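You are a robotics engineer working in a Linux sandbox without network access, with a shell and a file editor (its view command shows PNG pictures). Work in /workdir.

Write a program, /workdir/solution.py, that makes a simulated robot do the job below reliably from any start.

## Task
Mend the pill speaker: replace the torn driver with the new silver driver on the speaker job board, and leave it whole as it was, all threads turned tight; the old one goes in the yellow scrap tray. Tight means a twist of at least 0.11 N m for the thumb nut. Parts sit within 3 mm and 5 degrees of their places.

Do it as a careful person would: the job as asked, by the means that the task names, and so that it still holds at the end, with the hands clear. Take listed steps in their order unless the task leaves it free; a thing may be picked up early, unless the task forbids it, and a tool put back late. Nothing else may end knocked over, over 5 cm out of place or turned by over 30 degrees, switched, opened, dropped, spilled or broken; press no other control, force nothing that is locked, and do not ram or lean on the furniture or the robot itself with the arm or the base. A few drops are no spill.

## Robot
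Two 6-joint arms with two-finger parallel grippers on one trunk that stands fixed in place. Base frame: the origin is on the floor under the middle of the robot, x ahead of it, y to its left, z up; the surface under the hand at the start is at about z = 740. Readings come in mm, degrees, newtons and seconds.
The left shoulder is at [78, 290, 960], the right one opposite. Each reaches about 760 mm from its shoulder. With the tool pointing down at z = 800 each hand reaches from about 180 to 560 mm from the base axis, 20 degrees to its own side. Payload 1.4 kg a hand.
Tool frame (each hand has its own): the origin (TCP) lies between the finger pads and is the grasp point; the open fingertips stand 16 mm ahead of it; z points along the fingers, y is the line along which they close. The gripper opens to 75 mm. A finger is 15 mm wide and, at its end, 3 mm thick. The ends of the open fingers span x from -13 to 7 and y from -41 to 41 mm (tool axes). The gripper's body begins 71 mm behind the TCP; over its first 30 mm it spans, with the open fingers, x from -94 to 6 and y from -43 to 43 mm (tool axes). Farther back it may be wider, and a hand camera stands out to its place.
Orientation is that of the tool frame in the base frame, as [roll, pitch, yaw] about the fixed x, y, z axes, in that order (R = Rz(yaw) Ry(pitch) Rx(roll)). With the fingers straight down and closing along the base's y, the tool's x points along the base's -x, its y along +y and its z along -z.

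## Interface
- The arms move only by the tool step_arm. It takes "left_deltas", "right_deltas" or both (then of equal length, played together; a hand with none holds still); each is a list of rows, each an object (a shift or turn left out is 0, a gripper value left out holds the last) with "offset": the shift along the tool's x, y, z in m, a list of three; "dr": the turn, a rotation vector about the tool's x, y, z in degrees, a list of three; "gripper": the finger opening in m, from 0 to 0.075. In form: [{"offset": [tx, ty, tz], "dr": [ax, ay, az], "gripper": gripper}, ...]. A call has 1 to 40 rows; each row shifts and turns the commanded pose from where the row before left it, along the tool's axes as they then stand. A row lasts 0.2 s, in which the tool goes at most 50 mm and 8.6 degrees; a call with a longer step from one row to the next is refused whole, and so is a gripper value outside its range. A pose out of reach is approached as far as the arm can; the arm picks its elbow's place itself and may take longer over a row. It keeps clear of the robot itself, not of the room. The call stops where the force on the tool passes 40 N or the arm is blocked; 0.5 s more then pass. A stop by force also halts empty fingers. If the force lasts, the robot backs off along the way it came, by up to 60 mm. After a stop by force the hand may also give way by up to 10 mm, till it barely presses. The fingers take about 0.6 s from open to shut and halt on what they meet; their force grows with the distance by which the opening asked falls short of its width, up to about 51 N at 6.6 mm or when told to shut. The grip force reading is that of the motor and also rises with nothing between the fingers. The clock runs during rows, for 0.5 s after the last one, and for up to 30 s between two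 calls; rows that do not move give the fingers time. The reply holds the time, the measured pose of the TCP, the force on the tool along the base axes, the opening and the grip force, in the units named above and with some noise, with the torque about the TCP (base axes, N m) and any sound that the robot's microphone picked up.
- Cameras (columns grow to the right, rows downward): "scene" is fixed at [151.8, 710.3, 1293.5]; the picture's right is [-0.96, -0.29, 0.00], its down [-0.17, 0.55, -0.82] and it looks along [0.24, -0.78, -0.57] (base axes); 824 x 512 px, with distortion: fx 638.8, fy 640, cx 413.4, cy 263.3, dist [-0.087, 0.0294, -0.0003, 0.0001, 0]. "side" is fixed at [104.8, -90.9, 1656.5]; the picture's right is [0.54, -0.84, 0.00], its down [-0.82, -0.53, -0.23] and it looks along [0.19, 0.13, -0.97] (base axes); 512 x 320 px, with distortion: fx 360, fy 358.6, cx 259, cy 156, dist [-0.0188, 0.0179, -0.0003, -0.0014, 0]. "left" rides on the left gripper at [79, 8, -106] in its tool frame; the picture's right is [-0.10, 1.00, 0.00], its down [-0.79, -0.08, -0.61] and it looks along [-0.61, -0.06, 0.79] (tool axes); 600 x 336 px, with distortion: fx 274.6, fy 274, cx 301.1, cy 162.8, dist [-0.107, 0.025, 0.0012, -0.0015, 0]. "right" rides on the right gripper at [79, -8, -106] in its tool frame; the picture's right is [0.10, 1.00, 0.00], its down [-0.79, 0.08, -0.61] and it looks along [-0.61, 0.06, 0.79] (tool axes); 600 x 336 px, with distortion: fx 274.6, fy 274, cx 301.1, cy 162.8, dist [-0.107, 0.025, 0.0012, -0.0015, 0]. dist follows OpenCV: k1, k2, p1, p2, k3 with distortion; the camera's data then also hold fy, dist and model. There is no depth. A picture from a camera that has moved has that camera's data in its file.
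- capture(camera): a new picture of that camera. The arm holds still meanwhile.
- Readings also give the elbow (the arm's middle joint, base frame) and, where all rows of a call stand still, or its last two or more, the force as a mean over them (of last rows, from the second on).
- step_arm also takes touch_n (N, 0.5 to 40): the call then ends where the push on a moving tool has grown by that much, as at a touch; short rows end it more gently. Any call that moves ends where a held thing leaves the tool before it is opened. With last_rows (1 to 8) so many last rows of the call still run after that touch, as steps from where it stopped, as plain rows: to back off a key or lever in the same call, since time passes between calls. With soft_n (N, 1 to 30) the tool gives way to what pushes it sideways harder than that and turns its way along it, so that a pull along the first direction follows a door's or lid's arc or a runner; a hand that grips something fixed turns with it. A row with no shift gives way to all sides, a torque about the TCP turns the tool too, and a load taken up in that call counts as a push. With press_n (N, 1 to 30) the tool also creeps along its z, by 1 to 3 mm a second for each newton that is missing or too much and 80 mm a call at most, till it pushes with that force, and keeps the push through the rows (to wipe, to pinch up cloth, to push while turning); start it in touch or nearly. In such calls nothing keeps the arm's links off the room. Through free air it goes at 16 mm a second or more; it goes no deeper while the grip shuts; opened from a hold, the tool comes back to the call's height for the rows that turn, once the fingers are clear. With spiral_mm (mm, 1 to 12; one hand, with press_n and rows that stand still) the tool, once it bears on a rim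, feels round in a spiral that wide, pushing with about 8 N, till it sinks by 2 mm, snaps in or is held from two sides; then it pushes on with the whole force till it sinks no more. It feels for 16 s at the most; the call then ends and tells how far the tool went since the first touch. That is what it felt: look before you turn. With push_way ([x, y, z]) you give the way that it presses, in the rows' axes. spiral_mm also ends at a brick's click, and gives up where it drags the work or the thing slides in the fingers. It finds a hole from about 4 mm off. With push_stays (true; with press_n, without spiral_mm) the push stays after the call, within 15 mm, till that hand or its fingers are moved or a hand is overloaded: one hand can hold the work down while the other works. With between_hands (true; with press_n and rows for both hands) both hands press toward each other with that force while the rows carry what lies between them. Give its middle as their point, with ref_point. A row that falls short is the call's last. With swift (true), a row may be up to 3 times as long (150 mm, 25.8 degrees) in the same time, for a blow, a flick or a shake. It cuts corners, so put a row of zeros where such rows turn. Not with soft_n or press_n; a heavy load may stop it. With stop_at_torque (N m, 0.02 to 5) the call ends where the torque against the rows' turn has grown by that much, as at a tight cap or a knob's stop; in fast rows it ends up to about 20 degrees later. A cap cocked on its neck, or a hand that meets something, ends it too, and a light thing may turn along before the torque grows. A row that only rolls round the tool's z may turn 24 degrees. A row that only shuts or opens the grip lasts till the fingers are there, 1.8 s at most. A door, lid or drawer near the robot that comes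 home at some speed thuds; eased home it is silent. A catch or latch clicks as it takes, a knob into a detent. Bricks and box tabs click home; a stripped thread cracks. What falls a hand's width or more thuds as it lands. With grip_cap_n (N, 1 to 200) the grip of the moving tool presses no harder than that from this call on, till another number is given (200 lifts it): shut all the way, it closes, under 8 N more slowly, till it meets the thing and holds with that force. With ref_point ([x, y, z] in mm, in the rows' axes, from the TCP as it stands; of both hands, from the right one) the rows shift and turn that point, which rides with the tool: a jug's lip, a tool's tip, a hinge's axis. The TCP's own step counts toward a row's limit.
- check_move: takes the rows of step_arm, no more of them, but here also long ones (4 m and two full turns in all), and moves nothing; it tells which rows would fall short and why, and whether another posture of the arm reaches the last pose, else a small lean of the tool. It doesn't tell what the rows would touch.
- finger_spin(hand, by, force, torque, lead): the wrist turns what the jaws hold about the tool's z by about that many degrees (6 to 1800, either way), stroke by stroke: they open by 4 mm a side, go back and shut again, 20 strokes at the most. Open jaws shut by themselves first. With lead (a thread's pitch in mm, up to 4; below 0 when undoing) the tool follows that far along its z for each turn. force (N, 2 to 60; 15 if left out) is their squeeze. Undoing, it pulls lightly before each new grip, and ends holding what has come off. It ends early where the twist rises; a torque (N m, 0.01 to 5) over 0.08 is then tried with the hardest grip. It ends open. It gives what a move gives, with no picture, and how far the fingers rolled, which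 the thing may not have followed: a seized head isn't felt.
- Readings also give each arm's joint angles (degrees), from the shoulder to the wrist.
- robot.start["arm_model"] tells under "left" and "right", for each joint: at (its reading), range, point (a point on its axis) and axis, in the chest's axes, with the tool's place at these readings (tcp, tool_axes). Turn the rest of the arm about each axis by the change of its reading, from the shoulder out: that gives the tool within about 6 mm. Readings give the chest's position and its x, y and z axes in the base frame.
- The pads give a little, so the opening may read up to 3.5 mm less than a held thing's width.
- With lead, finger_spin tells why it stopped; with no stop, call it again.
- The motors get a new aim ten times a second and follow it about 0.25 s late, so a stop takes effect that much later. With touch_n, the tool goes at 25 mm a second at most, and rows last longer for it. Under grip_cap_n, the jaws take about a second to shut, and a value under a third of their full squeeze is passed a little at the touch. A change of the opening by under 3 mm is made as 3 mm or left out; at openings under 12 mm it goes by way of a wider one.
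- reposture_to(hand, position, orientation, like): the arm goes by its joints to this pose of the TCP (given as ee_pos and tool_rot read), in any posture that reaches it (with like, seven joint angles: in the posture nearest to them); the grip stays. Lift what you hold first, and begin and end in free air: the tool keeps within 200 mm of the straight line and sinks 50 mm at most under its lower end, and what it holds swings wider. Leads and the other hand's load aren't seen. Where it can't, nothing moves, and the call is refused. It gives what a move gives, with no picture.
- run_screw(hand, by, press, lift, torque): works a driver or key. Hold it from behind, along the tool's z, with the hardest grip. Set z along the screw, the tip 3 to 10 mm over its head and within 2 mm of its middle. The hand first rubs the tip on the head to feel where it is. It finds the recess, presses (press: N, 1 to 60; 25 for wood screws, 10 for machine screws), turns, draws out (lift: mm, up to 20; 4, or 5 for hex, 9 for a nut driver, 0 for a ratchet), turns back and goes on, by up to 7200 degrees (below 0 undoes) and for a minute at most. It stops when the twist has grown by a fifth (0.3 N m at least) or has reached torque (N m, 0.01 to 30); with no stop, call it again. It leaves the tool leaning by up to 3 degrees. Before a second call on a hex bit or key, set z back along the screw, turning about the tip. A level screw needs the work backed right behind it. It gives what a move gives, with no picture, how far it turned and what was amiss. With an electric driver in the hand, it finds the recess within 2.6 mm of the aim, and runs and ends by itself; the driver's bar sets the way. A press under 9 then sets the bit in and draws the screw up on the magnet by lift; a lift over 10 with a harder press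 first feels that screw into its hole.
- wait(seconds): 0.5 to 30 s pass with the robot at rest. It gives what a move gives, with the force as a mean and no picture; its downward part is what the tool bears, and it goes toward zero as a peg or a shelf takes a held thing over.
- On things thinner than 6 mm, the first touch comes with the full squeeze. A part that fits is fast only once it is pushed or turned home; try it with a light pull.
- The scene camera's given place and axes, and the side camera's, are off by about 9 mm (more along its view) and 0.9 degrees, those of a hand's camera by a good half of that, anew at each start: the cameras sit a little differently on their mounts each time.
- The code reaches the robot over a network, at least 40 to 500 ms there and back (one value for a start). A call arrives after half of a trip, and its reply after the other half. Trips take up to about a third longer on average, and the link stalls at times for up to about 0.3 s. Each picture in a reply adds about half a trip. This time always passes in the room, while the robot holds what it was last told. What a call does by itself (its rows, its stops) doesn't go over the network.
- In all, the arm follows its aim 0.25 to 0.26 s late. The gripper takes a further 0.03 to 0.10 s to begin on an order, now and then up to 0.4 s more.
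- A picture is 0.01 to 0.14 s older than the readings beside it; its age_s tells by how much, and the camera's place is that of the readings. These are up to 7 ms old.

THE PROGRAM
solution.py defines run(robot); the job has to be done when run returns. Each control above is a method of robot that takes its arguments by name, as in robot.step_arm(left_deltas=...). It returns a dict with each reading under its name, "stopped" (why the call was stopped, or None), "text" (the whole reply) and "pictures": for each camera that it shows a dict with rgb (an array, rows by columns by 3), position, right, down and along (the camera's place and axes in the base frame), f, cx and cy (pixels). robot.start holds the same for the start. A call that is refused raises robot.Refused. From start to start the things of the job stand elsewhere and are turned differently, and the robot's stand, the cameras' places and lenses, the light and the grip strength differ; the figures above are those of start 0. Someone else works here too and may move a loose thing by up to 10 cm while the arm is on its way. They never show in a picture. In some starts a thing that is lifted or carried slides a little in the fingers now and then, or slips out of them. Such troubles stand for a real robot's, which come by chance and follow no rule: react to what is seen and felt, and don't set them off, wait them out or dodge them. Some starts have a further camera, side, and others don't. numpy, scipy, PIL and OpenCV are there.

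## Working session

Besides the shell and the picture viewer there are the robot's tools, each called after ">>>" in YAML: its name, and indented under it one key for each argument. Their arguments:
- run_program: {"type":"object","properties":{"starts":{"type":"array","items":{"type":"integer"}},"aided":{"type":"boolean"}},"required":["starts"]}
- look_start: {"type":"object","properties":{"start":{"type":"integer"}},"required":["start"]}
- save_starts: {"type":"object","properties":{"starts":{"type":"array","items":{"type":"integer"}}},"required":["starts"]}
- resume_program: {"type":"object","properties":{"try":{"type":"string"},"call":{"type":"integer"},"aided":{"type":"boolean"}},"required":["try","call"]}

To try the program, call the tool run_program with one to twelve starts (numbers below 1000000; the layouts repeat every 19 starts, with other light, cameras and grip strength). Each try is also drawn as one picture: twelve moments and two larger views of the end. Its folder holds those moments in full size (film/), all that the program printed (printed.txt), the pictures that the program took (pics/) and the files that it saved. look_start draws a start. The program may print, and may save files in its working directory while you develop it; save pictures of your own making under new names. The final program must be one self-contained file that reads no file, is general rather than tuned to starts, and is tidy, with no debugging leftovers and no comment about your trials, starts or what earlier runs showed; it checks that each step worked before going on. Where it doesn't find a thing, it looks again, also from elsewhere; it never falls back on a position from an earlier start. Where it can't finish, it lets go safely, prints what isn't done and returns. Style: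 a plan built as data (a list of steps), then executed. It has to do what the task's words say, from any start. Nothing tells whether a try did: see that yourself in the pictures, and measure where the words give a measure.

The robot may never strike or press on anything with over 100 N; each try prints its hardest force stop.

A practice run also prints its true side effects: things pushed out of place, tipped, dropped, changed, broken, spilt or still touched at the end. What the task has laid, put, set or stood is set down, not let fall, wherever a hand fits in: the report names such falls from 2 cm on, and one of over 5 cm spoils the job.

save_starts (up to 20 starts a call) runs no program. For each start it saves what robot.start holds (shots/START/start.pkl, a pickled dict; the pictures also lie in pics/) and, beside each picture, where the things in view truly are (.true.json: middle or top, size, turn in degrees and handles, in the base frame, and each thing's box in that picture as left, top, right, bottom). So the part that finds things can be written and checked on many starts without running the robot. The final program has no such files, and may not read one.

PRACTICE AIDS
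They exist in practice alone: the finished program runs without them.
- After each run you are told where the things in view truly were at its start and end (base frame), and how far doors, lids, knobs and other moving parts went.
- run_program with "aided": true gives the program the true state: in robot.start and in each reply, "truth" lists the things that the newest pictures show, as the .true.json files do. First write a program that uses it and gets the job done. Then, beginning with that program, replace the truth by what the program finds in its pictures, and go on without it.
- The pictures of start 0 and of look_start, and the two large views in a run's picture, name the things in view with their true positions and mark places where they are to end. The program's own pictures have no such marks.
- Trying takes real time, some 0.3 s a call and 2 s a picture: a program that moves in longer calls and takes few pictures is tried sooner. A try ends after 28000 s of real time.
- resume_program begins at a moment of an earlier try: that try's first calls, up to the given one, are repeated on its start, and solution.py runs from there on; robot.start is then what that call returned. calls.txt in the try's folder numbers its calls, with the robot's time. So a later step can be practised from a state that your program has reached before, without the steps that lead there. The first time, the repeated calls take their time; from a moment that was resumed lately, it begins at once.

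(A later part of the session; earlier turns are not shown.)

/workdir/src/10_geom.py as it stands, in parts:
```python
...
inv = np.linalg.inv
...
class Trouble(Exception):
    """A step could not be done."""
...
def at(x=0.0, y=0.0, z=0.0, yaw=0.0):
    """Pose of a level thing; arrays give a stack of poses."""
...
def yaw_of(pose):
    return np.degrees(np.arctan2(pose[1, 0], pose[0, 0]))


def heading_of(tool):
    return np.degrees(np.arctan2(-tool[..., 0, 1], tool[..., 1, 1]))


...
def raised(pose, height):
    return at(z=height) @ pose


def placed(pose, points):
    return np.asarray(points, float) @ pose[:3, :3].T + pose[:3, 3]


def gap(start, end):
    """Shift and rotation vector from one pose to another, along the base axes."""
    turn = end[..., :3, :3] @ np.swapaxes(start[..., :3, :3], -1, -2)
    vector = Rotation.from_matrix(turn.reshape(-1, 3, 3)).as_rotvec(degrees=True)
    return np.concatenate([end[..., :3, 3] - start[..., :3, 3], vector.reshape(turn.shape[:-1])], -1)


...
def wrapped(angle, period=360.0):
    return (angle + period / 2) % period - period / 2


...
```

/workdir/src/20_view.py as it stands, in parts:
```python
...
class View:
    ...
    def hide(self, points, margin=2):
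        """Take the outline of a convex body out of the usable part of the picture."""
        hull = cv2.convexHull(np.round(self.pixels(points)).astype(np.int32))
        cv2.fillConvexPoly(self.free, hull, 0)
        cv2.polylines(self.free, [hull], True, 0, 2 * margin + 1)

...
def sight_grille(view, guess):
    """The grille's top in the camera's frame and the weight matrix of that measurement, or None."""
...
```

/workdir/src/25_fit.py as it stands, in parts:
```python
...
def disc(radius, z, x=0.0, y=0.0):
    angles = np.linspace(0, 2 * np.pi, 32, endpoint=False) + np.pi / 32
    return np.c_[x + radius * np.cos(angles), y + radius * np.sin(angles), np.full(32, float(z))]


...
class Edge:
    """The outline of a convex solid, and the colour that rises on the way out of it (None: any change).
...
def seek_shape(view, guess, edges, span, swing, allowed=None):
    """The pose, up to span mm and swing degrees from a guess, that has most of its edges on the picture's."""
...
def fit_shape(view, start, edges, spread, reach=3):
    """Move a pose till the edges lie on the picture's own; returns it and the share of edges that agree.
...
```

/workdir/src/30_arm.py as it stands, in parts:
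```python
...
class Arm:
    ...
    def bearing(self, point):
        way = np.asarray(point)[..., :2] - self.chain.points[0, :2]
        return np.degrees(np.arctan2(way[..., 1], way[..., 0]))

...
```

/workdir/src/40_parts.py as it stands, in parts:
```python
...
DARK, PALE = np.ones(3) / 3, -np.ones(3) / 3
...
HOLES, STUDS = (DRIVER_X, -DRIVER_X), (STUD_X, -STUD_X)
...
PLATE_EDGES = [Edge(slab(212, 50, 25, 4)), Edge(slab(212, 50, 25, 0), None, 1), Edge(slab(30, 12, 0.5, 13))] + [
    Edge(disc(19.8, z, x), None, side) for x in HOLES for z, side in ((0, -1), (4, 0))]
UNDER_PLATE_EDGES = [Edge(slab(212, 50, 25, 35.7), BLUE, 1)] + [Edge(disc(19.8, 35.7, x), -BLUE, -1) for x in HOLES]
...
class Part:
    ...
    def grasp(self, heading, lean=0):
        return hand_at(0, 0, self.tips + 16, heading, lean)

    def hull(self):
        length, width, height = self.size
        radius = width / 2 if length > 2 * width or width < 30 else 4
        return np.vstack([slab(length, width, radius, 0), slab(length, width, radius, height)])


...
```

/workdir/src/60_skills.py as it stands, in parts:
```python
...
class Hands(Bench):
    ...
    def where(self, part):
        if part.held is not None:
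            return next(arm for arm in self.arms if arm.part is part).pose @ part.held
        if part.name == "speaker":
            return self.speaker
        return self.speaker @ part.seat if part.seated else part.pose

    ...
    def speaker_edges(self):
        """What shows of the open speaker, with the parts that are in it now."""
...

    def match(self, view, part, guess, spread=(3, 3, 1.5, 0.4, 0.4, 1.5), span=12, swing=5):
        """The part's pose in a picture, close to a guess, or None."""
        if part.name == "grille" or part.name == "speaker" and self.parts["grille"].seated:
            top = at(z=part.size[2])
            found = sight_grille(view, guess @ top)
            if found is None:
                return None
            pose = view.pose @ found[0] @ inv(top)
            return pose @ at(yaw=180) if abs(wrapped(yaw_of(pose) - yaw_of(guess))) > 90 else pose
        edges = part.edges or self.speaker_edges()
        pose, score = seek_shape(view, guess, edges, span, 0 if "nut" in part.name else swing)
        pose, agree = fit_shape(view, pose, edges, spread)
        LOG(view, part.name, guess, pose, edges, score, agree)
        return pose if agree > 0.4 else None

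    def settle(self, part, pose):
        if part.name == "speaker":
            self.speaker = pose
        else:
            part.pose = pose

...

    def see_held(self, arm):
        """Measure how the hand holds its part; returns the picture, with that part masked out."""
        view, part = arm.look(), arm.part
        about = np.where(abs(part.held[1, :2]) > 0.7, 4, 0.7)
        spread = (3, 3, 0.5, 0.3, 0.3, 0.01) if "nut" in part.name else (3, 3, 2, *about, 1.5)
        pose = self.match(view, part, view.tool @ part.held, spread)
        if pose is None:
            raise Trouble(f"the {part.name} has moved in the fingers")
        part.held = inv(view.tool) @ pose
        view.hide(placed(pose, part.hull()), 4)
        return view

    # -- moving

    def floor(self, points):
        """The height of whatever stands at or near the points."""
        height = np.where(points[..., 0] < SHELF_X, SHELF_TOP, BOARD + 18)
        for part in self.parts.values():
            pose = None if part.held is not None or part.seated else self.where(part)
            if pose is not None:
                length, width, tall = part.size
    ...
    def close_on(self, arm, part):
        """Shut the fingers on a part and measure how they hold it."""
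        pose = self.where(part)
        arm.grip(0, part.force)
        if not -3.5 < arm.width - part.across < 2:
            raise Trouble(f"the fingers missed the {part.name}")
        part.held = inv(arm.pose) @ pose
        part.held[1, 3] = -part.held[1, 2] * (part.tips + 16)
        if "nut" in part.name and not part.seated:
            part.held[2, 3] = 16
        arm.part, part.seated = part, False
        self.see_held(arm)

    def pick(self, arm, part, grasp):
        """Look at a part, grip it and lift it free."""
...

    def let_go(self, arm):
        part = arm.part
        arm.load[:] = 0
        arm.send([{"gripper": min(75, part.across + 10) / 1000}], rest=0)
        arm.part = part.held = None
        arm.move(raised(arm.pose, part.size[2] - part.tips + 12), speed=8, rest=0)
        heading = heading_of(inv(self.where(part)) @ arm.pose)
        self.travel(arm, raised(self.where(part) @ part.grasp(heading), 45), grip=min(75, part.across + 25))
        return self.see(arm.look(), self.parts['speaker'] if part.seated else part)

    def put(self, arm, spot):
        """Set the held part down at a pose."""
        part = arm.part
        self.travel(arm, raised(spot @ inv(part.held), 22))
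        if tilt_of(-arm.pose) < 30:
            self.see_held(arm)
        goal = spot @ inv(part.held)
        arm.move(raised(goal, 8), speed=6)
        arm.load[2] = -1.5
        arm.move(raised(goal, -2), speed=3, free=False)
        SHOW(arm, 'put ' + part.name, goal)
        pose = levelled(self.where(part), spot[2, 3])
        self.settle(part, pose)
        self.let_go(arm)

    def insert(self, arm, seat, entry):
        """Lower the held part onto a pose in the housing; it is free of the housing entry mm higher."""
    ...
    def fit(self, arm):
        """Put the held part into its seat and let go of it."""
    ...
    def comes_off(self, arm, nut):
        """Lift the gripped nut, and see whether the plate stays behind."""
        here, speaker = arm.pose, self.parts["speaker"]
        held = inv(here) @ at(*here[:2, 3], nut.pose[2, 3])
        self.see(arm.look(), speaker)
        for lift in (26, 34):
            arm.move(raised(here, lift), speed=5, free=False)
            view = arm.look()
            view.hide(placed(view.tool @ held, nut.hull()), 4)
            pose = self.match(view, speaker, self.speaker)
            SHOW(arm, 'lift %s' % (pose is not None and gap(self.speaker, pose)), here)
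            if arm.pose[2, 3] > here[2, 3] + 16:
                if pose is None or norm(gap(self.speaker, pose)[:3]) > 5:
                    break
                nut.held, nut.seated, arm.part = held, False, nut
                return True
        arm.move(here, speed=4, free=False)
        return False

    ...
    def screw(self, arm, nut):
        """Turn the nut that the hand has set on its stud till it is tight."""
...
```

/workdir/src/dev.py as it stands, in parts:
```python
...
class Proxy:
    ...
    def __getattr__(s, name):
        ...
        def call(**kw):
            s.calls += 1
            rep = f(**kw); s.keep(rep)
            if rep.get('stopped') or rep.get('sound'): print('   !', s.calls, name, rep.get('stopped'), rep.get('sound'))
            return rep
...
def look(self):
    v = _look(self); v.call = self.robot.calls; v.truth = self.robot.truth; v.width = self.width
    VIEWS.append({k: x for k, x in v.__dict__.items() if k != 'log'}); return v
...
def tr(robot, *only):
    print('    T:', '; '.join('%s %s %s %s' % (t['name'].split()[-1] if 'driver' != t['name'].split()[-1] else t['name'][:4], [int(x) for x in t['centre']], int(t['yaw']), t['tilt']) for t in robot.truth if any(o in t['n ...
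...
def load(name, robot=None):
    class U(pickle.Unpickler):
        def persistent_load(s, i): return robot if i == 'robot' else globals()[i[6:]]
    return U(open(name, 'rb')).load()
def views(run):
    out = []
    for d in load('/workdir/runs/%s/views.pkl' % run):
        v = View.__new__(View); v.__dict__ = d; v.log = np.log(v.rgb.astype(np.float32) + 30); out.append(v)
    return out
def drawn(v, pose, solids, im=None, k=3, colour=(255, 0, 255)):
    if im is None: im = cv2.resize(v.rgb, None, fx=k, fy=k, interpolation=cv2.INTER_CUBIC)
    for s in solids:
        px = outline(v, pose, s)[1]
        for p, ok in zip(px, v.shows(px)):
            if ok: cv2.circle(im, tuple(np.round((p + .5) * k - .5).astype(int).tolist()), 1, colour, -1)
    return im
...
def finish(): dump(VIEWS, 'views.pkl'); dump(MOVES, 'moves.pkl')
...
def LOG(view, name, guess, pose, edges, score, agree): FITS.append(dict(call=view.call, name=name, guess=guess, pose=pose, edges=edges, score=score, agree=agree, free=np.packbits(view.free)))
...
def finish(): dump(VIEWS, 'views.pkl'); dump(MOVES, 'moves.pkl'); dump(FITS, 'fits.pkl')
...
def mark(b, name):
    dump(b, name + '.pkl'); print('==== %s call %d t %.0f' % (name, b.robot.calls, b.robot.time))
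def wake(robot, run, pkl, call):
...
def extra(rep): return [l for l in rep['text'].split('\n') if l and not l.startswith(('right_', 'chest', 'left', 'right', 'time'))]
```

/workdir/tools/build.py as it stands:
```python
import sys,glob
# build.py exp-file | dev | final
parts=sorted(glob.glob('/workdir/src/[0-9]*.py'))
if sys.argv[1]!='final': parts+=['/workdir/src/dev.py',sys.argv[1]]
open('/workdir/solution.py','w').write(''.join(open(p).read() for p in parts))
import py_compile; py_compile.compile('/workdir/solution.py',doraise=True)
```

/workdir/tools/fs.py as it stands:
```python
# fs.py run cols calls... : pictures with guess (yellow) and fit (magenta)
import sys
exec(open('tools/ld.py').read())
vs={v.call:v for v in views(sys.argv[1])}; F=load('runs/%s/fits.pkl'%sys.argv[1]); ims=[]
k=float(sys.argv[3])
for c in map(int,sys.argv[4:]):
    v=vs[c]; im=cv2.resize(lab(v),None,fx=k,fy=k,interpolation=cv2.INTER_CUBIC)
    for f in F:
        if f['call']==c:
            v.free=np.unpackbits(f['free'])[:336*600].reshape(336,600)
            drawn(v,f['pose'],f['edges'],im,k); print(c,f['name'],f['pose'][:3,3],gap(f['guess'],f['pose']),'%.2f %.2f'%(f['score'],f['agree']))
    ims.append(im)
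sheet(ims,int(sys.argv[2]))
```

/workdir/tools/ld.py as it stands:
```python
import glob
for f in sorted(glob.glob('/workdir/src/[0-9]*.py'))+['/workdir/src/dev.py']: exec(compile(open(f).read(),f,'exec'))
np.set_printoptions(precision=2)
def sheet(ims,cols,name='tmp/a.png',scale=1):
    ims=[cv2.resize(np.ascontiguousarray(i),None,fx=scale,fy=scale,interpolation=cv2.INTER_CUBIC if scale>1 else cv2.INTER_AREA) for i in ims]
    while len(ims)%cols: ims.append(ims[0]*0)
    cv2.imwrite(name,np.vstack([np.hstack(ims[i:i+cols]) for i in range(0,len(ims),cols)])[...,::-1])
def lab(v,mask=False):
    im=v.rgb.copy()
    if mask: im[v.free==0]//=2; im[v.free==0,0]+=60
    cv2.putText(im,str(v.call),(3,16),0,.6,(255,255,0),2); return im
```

View /workdir/tmp/a.png

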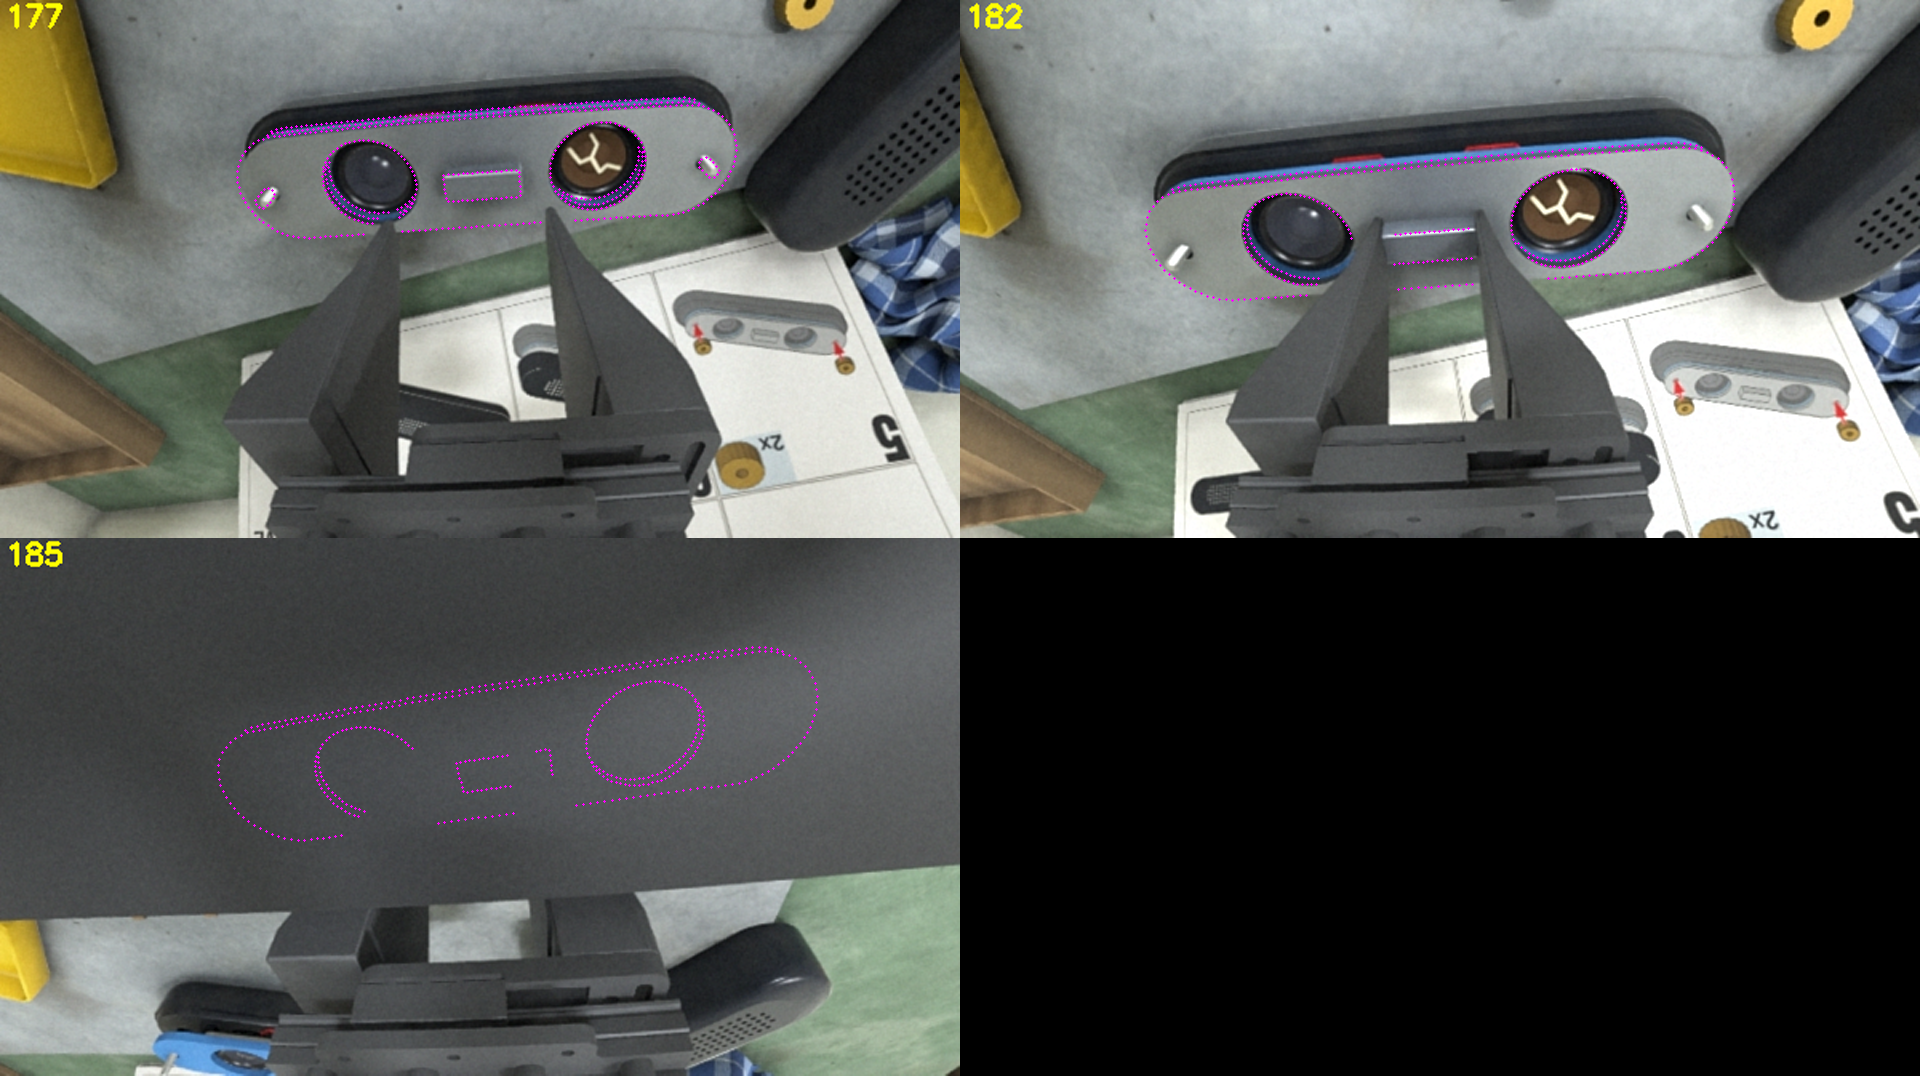

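```bash
cd /workdir && python tools/fs.py 026_start0 3 1.05 198 201 207 209 214 217 223 225 233 241 249 257 >/dev/null
```

```text
(no output)
```

View /workdir/tmp/a.png

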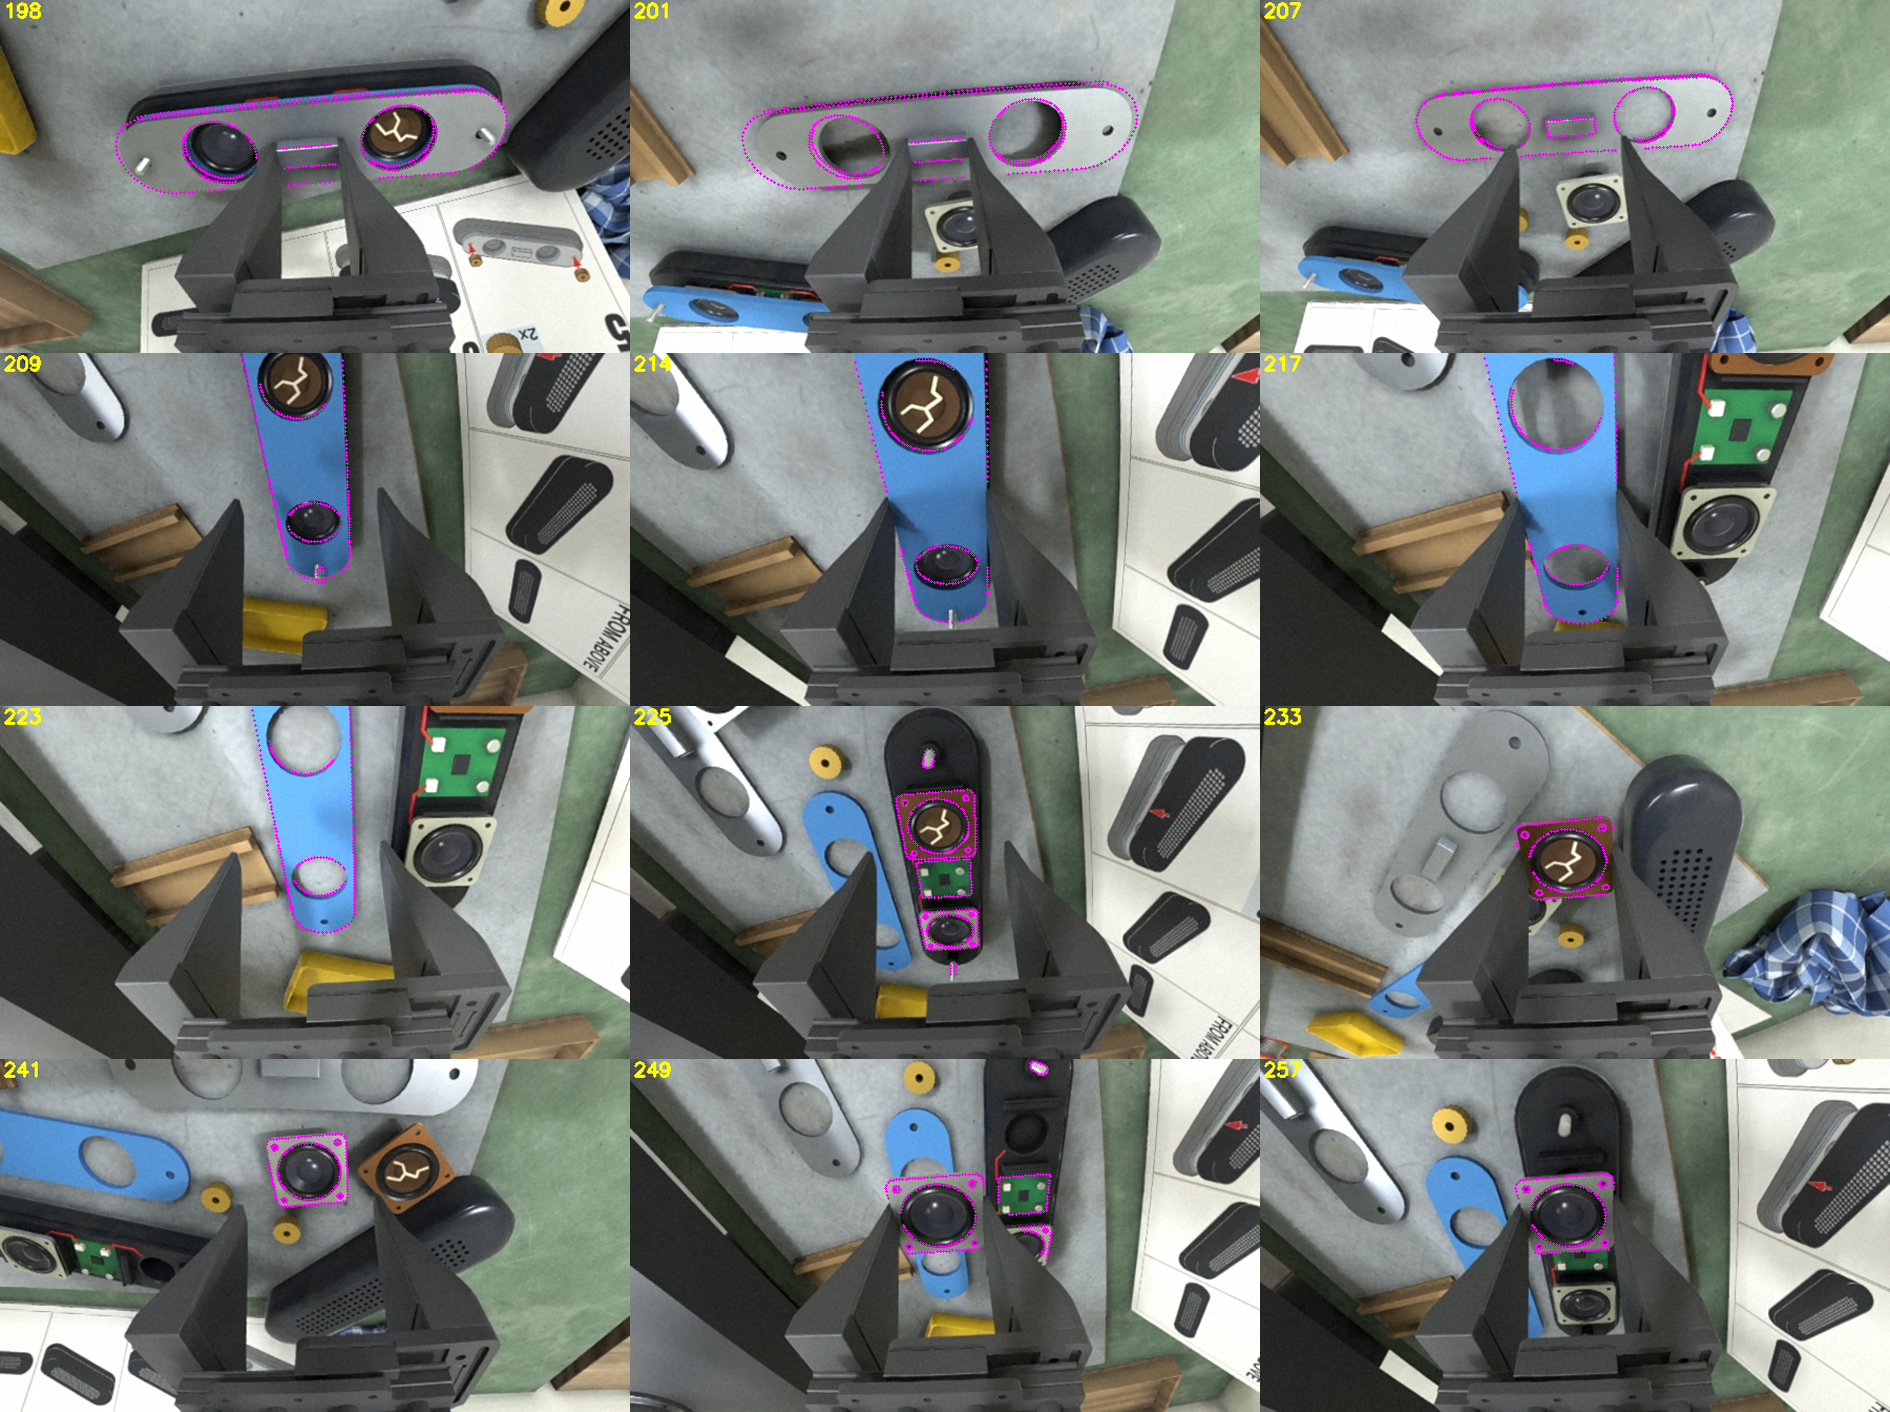

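```bash
cd /workdir && cat > tools/t8.py <<'EOF'
exec(open('tools/ld.py').read())
import time
vs={v.call:v for v in views('026_start0')}; F={f['call']:f for f in load('runs/026_start0/fits.pkl')}
v=vs[201]; g=F[201]['guess']; ims=[]
E=PLATE_EDGES+[Edge(disc(3,4,x),DARK) for x in STUDS]
for dz in (0,2,4,6,8):
    t=time.time(); p,sc=seek_shape(v,raised(g,-dz),E,8,5); p,ag=fit_shape(v,p,E,(3,3,2,6,1.5,1.5),5); print(dz,gap(inv(v.tool)@g,inv(v.tool)@p),'%.2f %.2f'%(sc,ag),time.time()-t)
    if dz==6: ims.append(drawn(v,p,E,k=3)[150:700,250:1600])
print([ (t['name'],t['centre'],t['tilt'],t['size']) for t in v.truth if 'plate' in t['name']])
sheet(ims,1)
EOF
python tools/t8.py
```

```text
0 [0. 0. 0. 0. 0. 0.] 0.00 0.00 0.01084446907043457
2 [-0.03 -0.05  2.    0.    0.    0.  ] 0.00 0.00 0.008909225463867188
4 [-0.06 -0.11  4.    0.    0.    0.  ] 0.00 0.00 0.008870840072631836
6 [-0.09 -0.16  6.    0.    0.    0.  ] 0.00 0.00 0.008637189865112305
8 [-0.11 -0.21  8.    0.    0.    0.  ] 0.00 0.00 0.009070158004760742
[('clamp plate', [260.0, 247.0, 768.0], 1, [212.0, 50.0, 13.0])]
```

View /workdir/tmp/a.png

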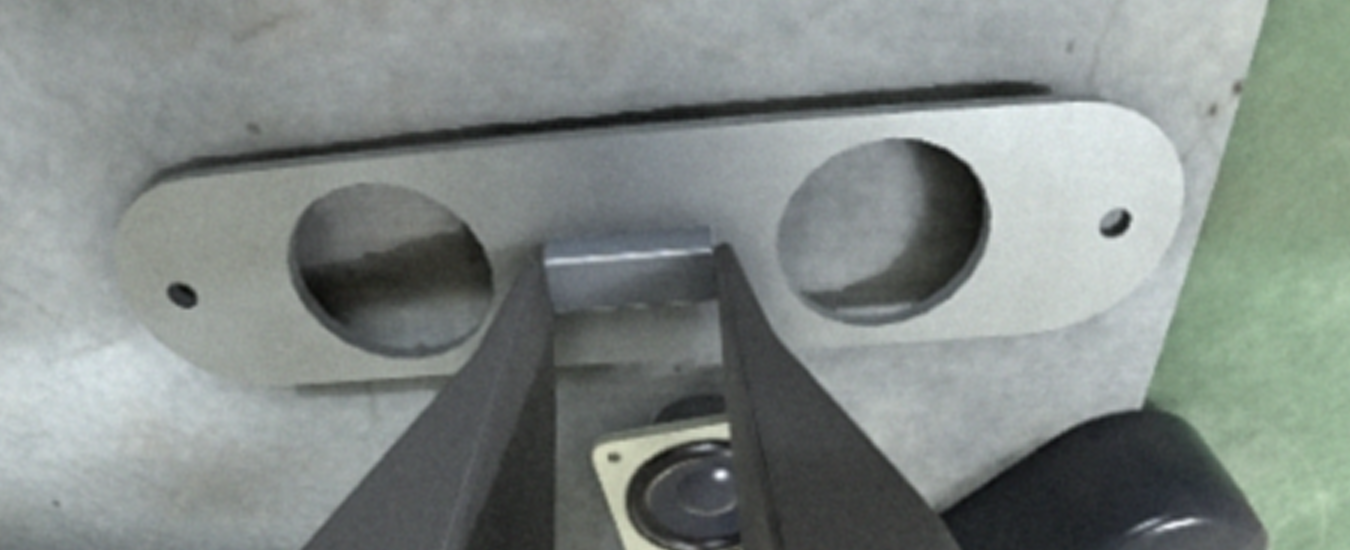

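```bash
cd /workdir && sed -i "s/^v=vs\[201\];/v=vs[201]; v.free=np.unpackbits(F[201]['free'])[:336*600].reshape(336,600);/" tools/t8.py && python tools/t8.py
```

```text
0 [ 1.49 -0.5   2.49  0.56 -1.08  0.79] 0.51 0.55 0.32306385040283203
2 [-1.2   0.21  6.19 -0.99 -2.29 -0.62] 0.54 0.76 0.314741849899292
4 [-1.28  0.21  6.32 -1.04 -2.38 -0.65] 0.57 0.78 0.2989354133605957
6 [-1.35  0.2   6.43 -1.07 -2.44 -0.67] 0.61 0.79 0.31619906425476074
8 [-1.42  0.2   6.54 -1.09 -2.48 -0.68] 0.57 0.79 0.30962085723876953
[('clamp plate', [260.0, 247.0, 768.0], 1, [212.0, 50.0, 13.0])]
```

View /workdir/tmp/a.png

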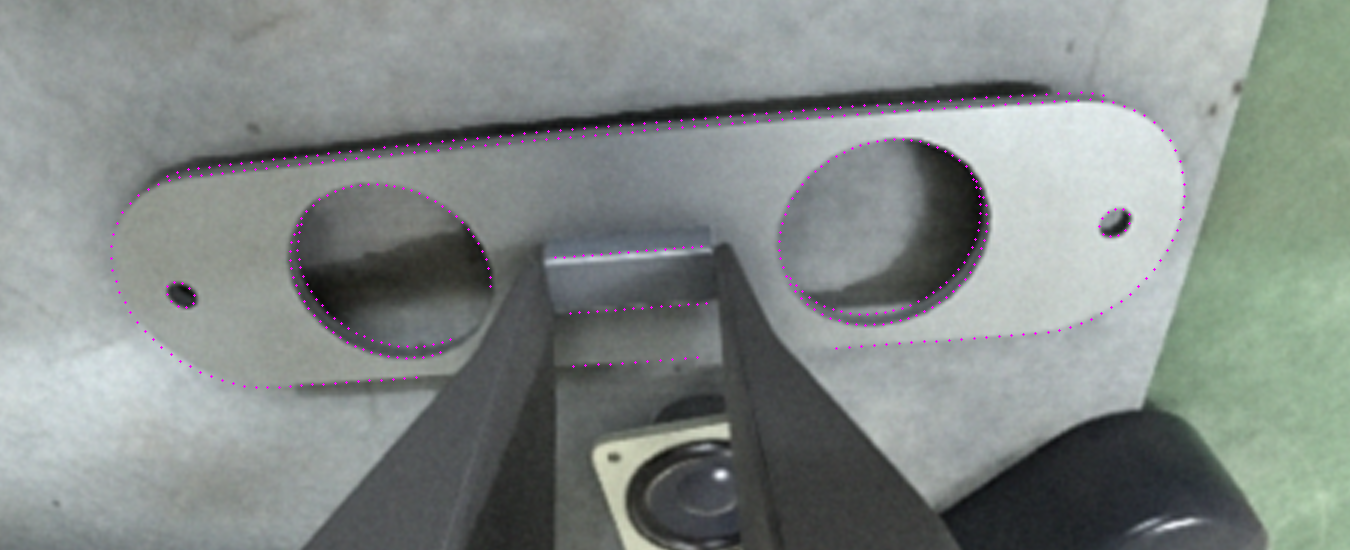

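```bash
cd /workdir
python - <<'EOF'
p='src/60_skills.py'; s=open(p).read()
a=s.index('    def match(self'); e=s.index('    def settle')
s=s[:a]+'''    def match(self, view, part, guess, spread=(3, 3, 1.5, 0.4, 0.4, 1.5), span=12, drops=(0,)):
        """The part's pose in a picture, close to a guess or so many mm under it, or None."""
        if part.name == "grille" or part.name == "speaker" and self.parts["grille"].seated:
            top = at(z=part.size[2])
            found = sight_grille(view, guess @ top)
            if found is None:
                return None
            pose = view.pose @ found[0] @ inv(top)
            return pose @ at(yaw=180) if abs(wrapped(yaw_of(pose) - yaw_of(guess))) > 90 else pose
        edges, swing = part.edges or self.speaker_edges(), 0 if "nut" in part.name else 5
        pose, score = max((seek_shape(view, raised(guess, -drop), edges, span, swing) for drop in drops),
                          key=lambda found: found[1])
        pose, agree = fit_shape(view, pose, edges, spread, 5 if len(drops) > 1 else 3)
        LOG(view, part.name, guess, pose, edges, score, agree)
        return pose if agree > 0.4 else None

'''+s[e:]
a=s.index('    def see_held'); e=s.index('    # -- moving')
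s=s[:a]+'''    def see_held(self, arm, fresh=False):
        """Measure how the hand holds its part; returns the picture, with that part masked out."""
        view, part = arm.look(), arm.part
        tilts = np.where(abs(part.held[1, :2]) > 0.7, 4, 1.2)
        if "nut" in part.name:
            spread, span = ((3, 3, 0.3, 0.3, 0.3, 0), 8) if fresh else ((0.4, 0.4, 3, 0.3, 0.3, 0), 0)
        else:
            spread, span = (3, 3, 2, *tilts, 1.5), 8 if fresh else 3
        pose = self.match(view, part, view.tool @ part.held, spread, span, (0,) if fresh else (0, -3, 3, 6, 9))
        if pose is None:
            raise Trouble(f"the {part.name} has moved in the fingers")
        part.held = inv(view.tool) @ pose
        view.hide(placed(pose, part.hull()), 4)
        return view

'''+s[e:]
s=s.replace('''        arm.part, part.seated = part, False
        self.see_held(arm)
''','''        arm.part, part.seated = part, False
        self.see_held(arm, fresh=True)
''')
s=s.replace('''                nut.held, nut.seated, arm.part = held, False, nut
''','''                nut.held, nut.seated, arm.part = held, False, nut
                self.see_held(arm, fresh=True)
''').replace('''            view.hide(placed(view.tool @ held, nut.hull()), 4)
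''','''            view.hide(placed(view.tool @ held, nut.hull()), 4)
''')
open(p,'w').write(s)
p='src/40_parts.py'; s=open(p).read()
s=s.replace('''for x in HOLES for z, side in ((0, -1), (4, 0))]''','''for x in HOLES for z, side in ((0, -1), (4, 0))] + [Edge(disc(3, 4, x)) for x in STUDS]''')
open(p,'w').write(s)
p='src/dev.py'; s=open(p).read()
s=s.replace("if rep.get('stopped') or rep.get('sound'): print('   !', s.calls, name, rep.get('stopped'), rep.get('sound'))","if name == 'step_arm' and (rep.get('stopped') or extra(rep)): print('   !', s.calls, rep.get('stopped'), extra(rep))")
open(p,'w').write(s)
EOF
cat > exp/e15.py <<'EOF'
def run(robot):
    robot, b = wake(robot, '026_start0', 'newin', 263); L, R = b.arms; P = b.parts
    try:
        b.pick(L, P['gasket'], P['gasket'].grasp(180)); b.fit(L); tr(robot, 'gasket', 'housing'); mark(b, 'gasketin')
        b.pick(L, P['plate'], P['plate'].grasp(270)); b.fit(L); tr(robot, 'plate', 'housing'); mark(b, 'platein')
        for name in ('right nut', 'left nut'):
            n = P[name]; g = n.grasp(L.bearing(n.pose[:3, 3]) + 90 - yaw_of(n.pose)); b.pick(L, n, g)
            seat = n.seat @ at(z=5, yaw=L.bearing((b.speaker @ n.seat)[:3, 3]) + 100 - heading_of(b.speaker @ inv(n.held)))
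            b.insert(L, seat, 5); tr(robot, 'nut', 'housing'); mark(b, name[:-4] + 'on')
            b.screw(L, n); L.look(); tr(robot, 'nut', 'housing'); b.let_go(L, n); mark(b, name[:-4] + 'tight')
    finally:
        finish()
EOF
python - <<'EOF'
p='/workdir/src/60_skills.py'; s=open(p).read()
s=s.replace('''    def let_go(self, arm):
        part = arm.part
''','''    def let_go(self, arm, part):
''').replace("self.let_go(arm)","self.let_go(arm, part)")
open(p,'w').write(s)
EOF
python tools/build.py exp/e15.py
```

```text
(no output)
```

>>> resume_program:
  try: "026_start0"
  call: 263
  aided: true

```text
start 0: the program crashed; ended at 535 s after 7 calls; force stops 1, the hardest at 86 N; side effects: pill board is still touched; picture: runs/027_start0/film.png
truly, at the start (base frame, mm): pill speaker housing middle [405.0, 91.0, 776.0], turned -109.0 degrees; silver driver middle [323.0, 259.0, 762.0], turned -83.0 degrees; pill speaker grille middle [405.0, 91.0, 790.0], turned -109.0 degrees; yellow scrap tray top [291.0, -118.0, 753.0], turned 148.0 degrees; scrap tray middle [291.0, -118.0, 759.0], turned -32.0 degrees; speaker job board middle [315.0, 46.0, 744.0], turned -89.0 degrees; parts rest middle [220.0, 44.0, 756.0], turned -89.0 degrees; solder reel middle [181.0, -340.0, 754.0], turned -85.0 degrees; speaker leaflet middle [612.0, 61.0, 873.0], turned -90.0 degrees; solder reel middle [181.0, -426.0, 754.0], turned -94.0 degrees; wooden caddy middle [421.0, -430.0, 762.0], turned -90.0 degrees
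truly, at the end (base frame, mm): pill speaker housing middle [409.0, 92.0, 776.0], turned -104.0 degrees; silver driver middle [379.0, 238.0, 762.0], turned -149.0 degrees; silver driver middle [396.0, 45.0, 775.0], turned -104.0 degrees; driver gasket middle [327.0, 71.0, 751.0], turned -102.0 degrees; clamp plate middle [283.0, 254.0, 755.0], turned -90.0 degrees; thumb nut middle [401.0, 248.0, 754.0], turned -170.0 degrees; thumb nut middle [363.0, 194.0, 754.0], turned -99.0 degrees; pill speaker grille middle [508.0, 353.0, 765.0], turned -97.0 degrees; torn driver middle [318.0, 351.0, 762.0], turned -74.0 degrees; yellow scrap tray top [295.0, -114.0, 753.0], turned 147.0 degrees; blue cloth middle [608.0, 386.0, 763.0], its own corners [[615.0, 321.0, 741.0], [539.0, 292.0, 760.0], [595.0, 459.0, 741.0], [741.0, 338.0, 759.0]], 19% lying open; solder reel middle [181.0, -340.0, 754.0], turned -85.0 degrees; solder reel middle [181.0, -426.0, 754.0], turned -94.0 degrees; wooden caddy middle [421.0, -430.0, 762.0], turned -90.0 degrees; flux tin middle [181.0, -510.0, 755.0], turned -90.0 degrees; speaker job board middle [321.0, 49.0, 744.0], turned -90.0 degrees
   ! 270 stopped in row 7 (left hand): the force on the tool passed its limit at 86 N (the readings are from after the stop); the commanded pose is now the measured one ['stops so far: 1, the hardest at 86 N', 'stopped in row 7 (left hand): the force on the tool passed its limit at 86 N (the readings are from after the stop); the commanded pose is now the measured one']
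Traceback (most recent call last):
  File "solution.py", line 1303, in run
    b.pick(L, P['gasket'], P['gasket'].grasp(180)); b.fit(L); tr(robot, 'gasket', 'housing'); mark(b, 'gasketin')
    ~~~~~~^^^^^^^^^^^^^^^^^^^^^^^^^^^^^^^^^^^^^^^^
  File "solution.py", line 1005, in pick
    arm.approach(raised(goal, 18), 1.5)
    ~~~~~~~~~~~~^^^^^^^^^^^^^^^^^^^^^^^
  File "solution.py", line 635, in approach
    self.send(self.rows(np.array([(self.aim + back) / 2, back, back]
    ~~~~~~~~~^^^^^^^^^^^^^^^^^^^^^^^^^^^^^^^^^^^^^^^^^^^^^^^^^^^^^^^
  File "solution.py", line 1275, in send
    try: return _send(self, rows, rest, **o)
                ~~~~~^^^^^^^^^^^^^^^^^^^^^^^
  File "solution.py", line 606, in send
    raise Trouble(f"the {self.side} arm {reply['stopped'].split(';')[0]}")
<run_path>.Trouble: the left arm stopped in row 7 (left hand): the force on the tool passed its limit at 86 N (the readings are from after the stop)
```

View /workdir/runs/027_start0/film.png

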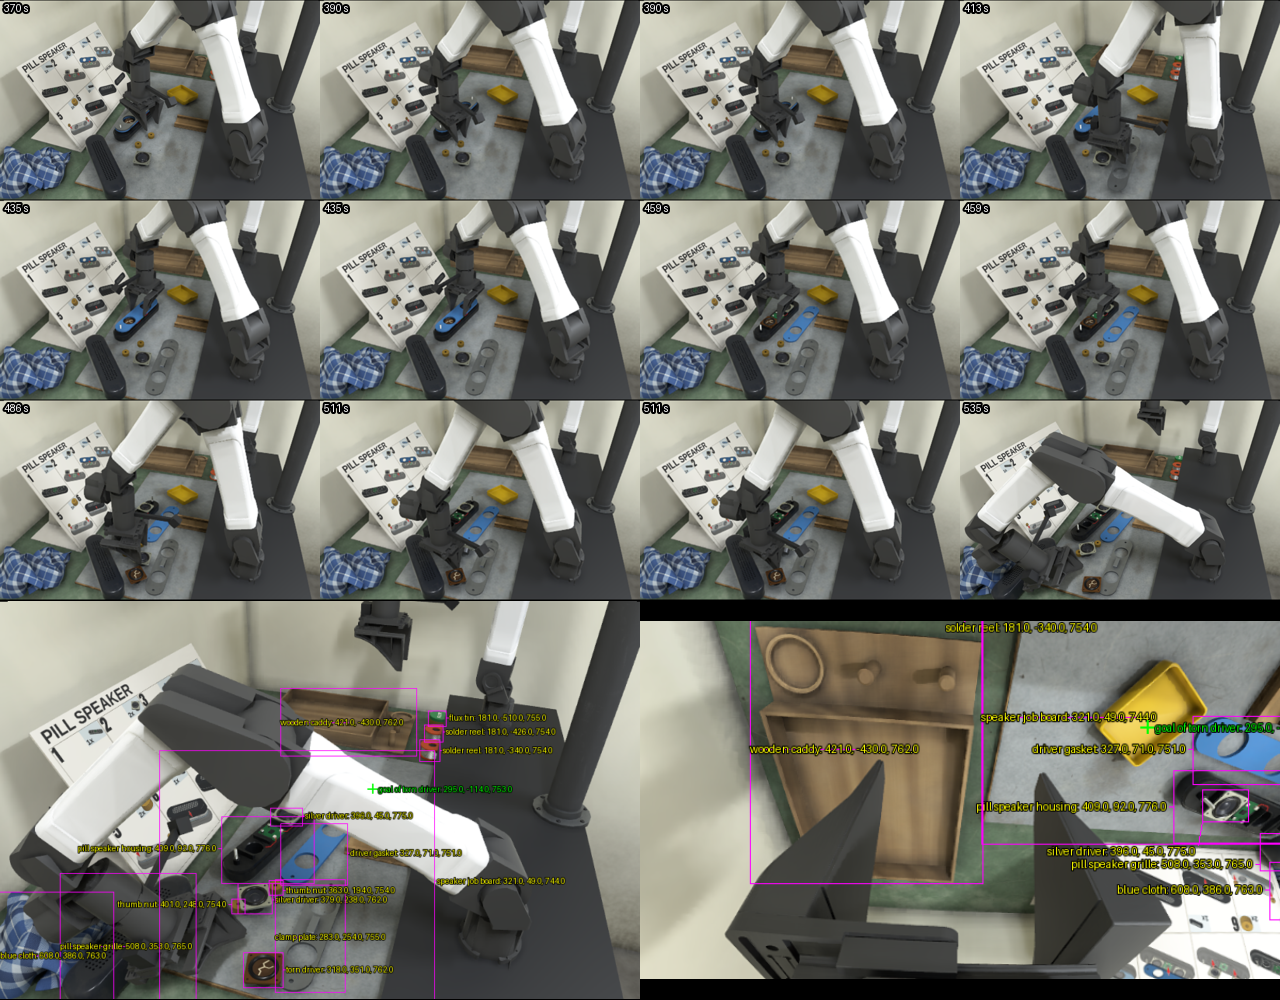

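```bash
cd /workdir && ls runs/027_start0; grep -n -i "stop" runs/027_start0/calls.txt | cut -c1-200 | head; tail -8 runs/027_start0/calls.txt | cut -c1-200; python - <<'EOF'
exec(open('tools/ld.py').read())
for m in load('runs/027_start0/moves.pkl'): print(m['call'],m['n'],m['pose'][:3,3],m['aim']-m['q'],m['F'])
EOF
```

```text
calls.txt
film
film.png
fits.pkl
moves.pkl
pics
printed.txt
solution.py
views.pkl
263 523.9 s capture
264 526.9 s step_arm
265 527.2 s capture
266 528.4 s step_arm
267 529.3 s step_arm
268 531.5 s step_arm
269 532.4 s step_arm
270 534.6 s step_arm
264 28 [236.14 241.96 766.9 ] [  42.12   22.79  -48.73   27.04    2.56 -114.84] [3.2 4.  6.9]
266 7 [236.14 241.42 766.84] [  41.72   25.15  -46.65   22.56    4.03 -115.58] [3.2 4.2 6.9]
267 25 [235.94 241.42 766.84] [  83.31   49.71  -93.6    45.52    7.4  -231.82] [4.  2.4 4.9]
268 38 [255.63 210.8  782.78] [ 104.31   47.79  -97.18   24.15   13.25 -348.62] [-17.7   2.6  32.2]
270 50 [396.27 330.36 783.74] [0. 0. 0. 0. 0. 0.] [3.7 1.7 4.1]
```

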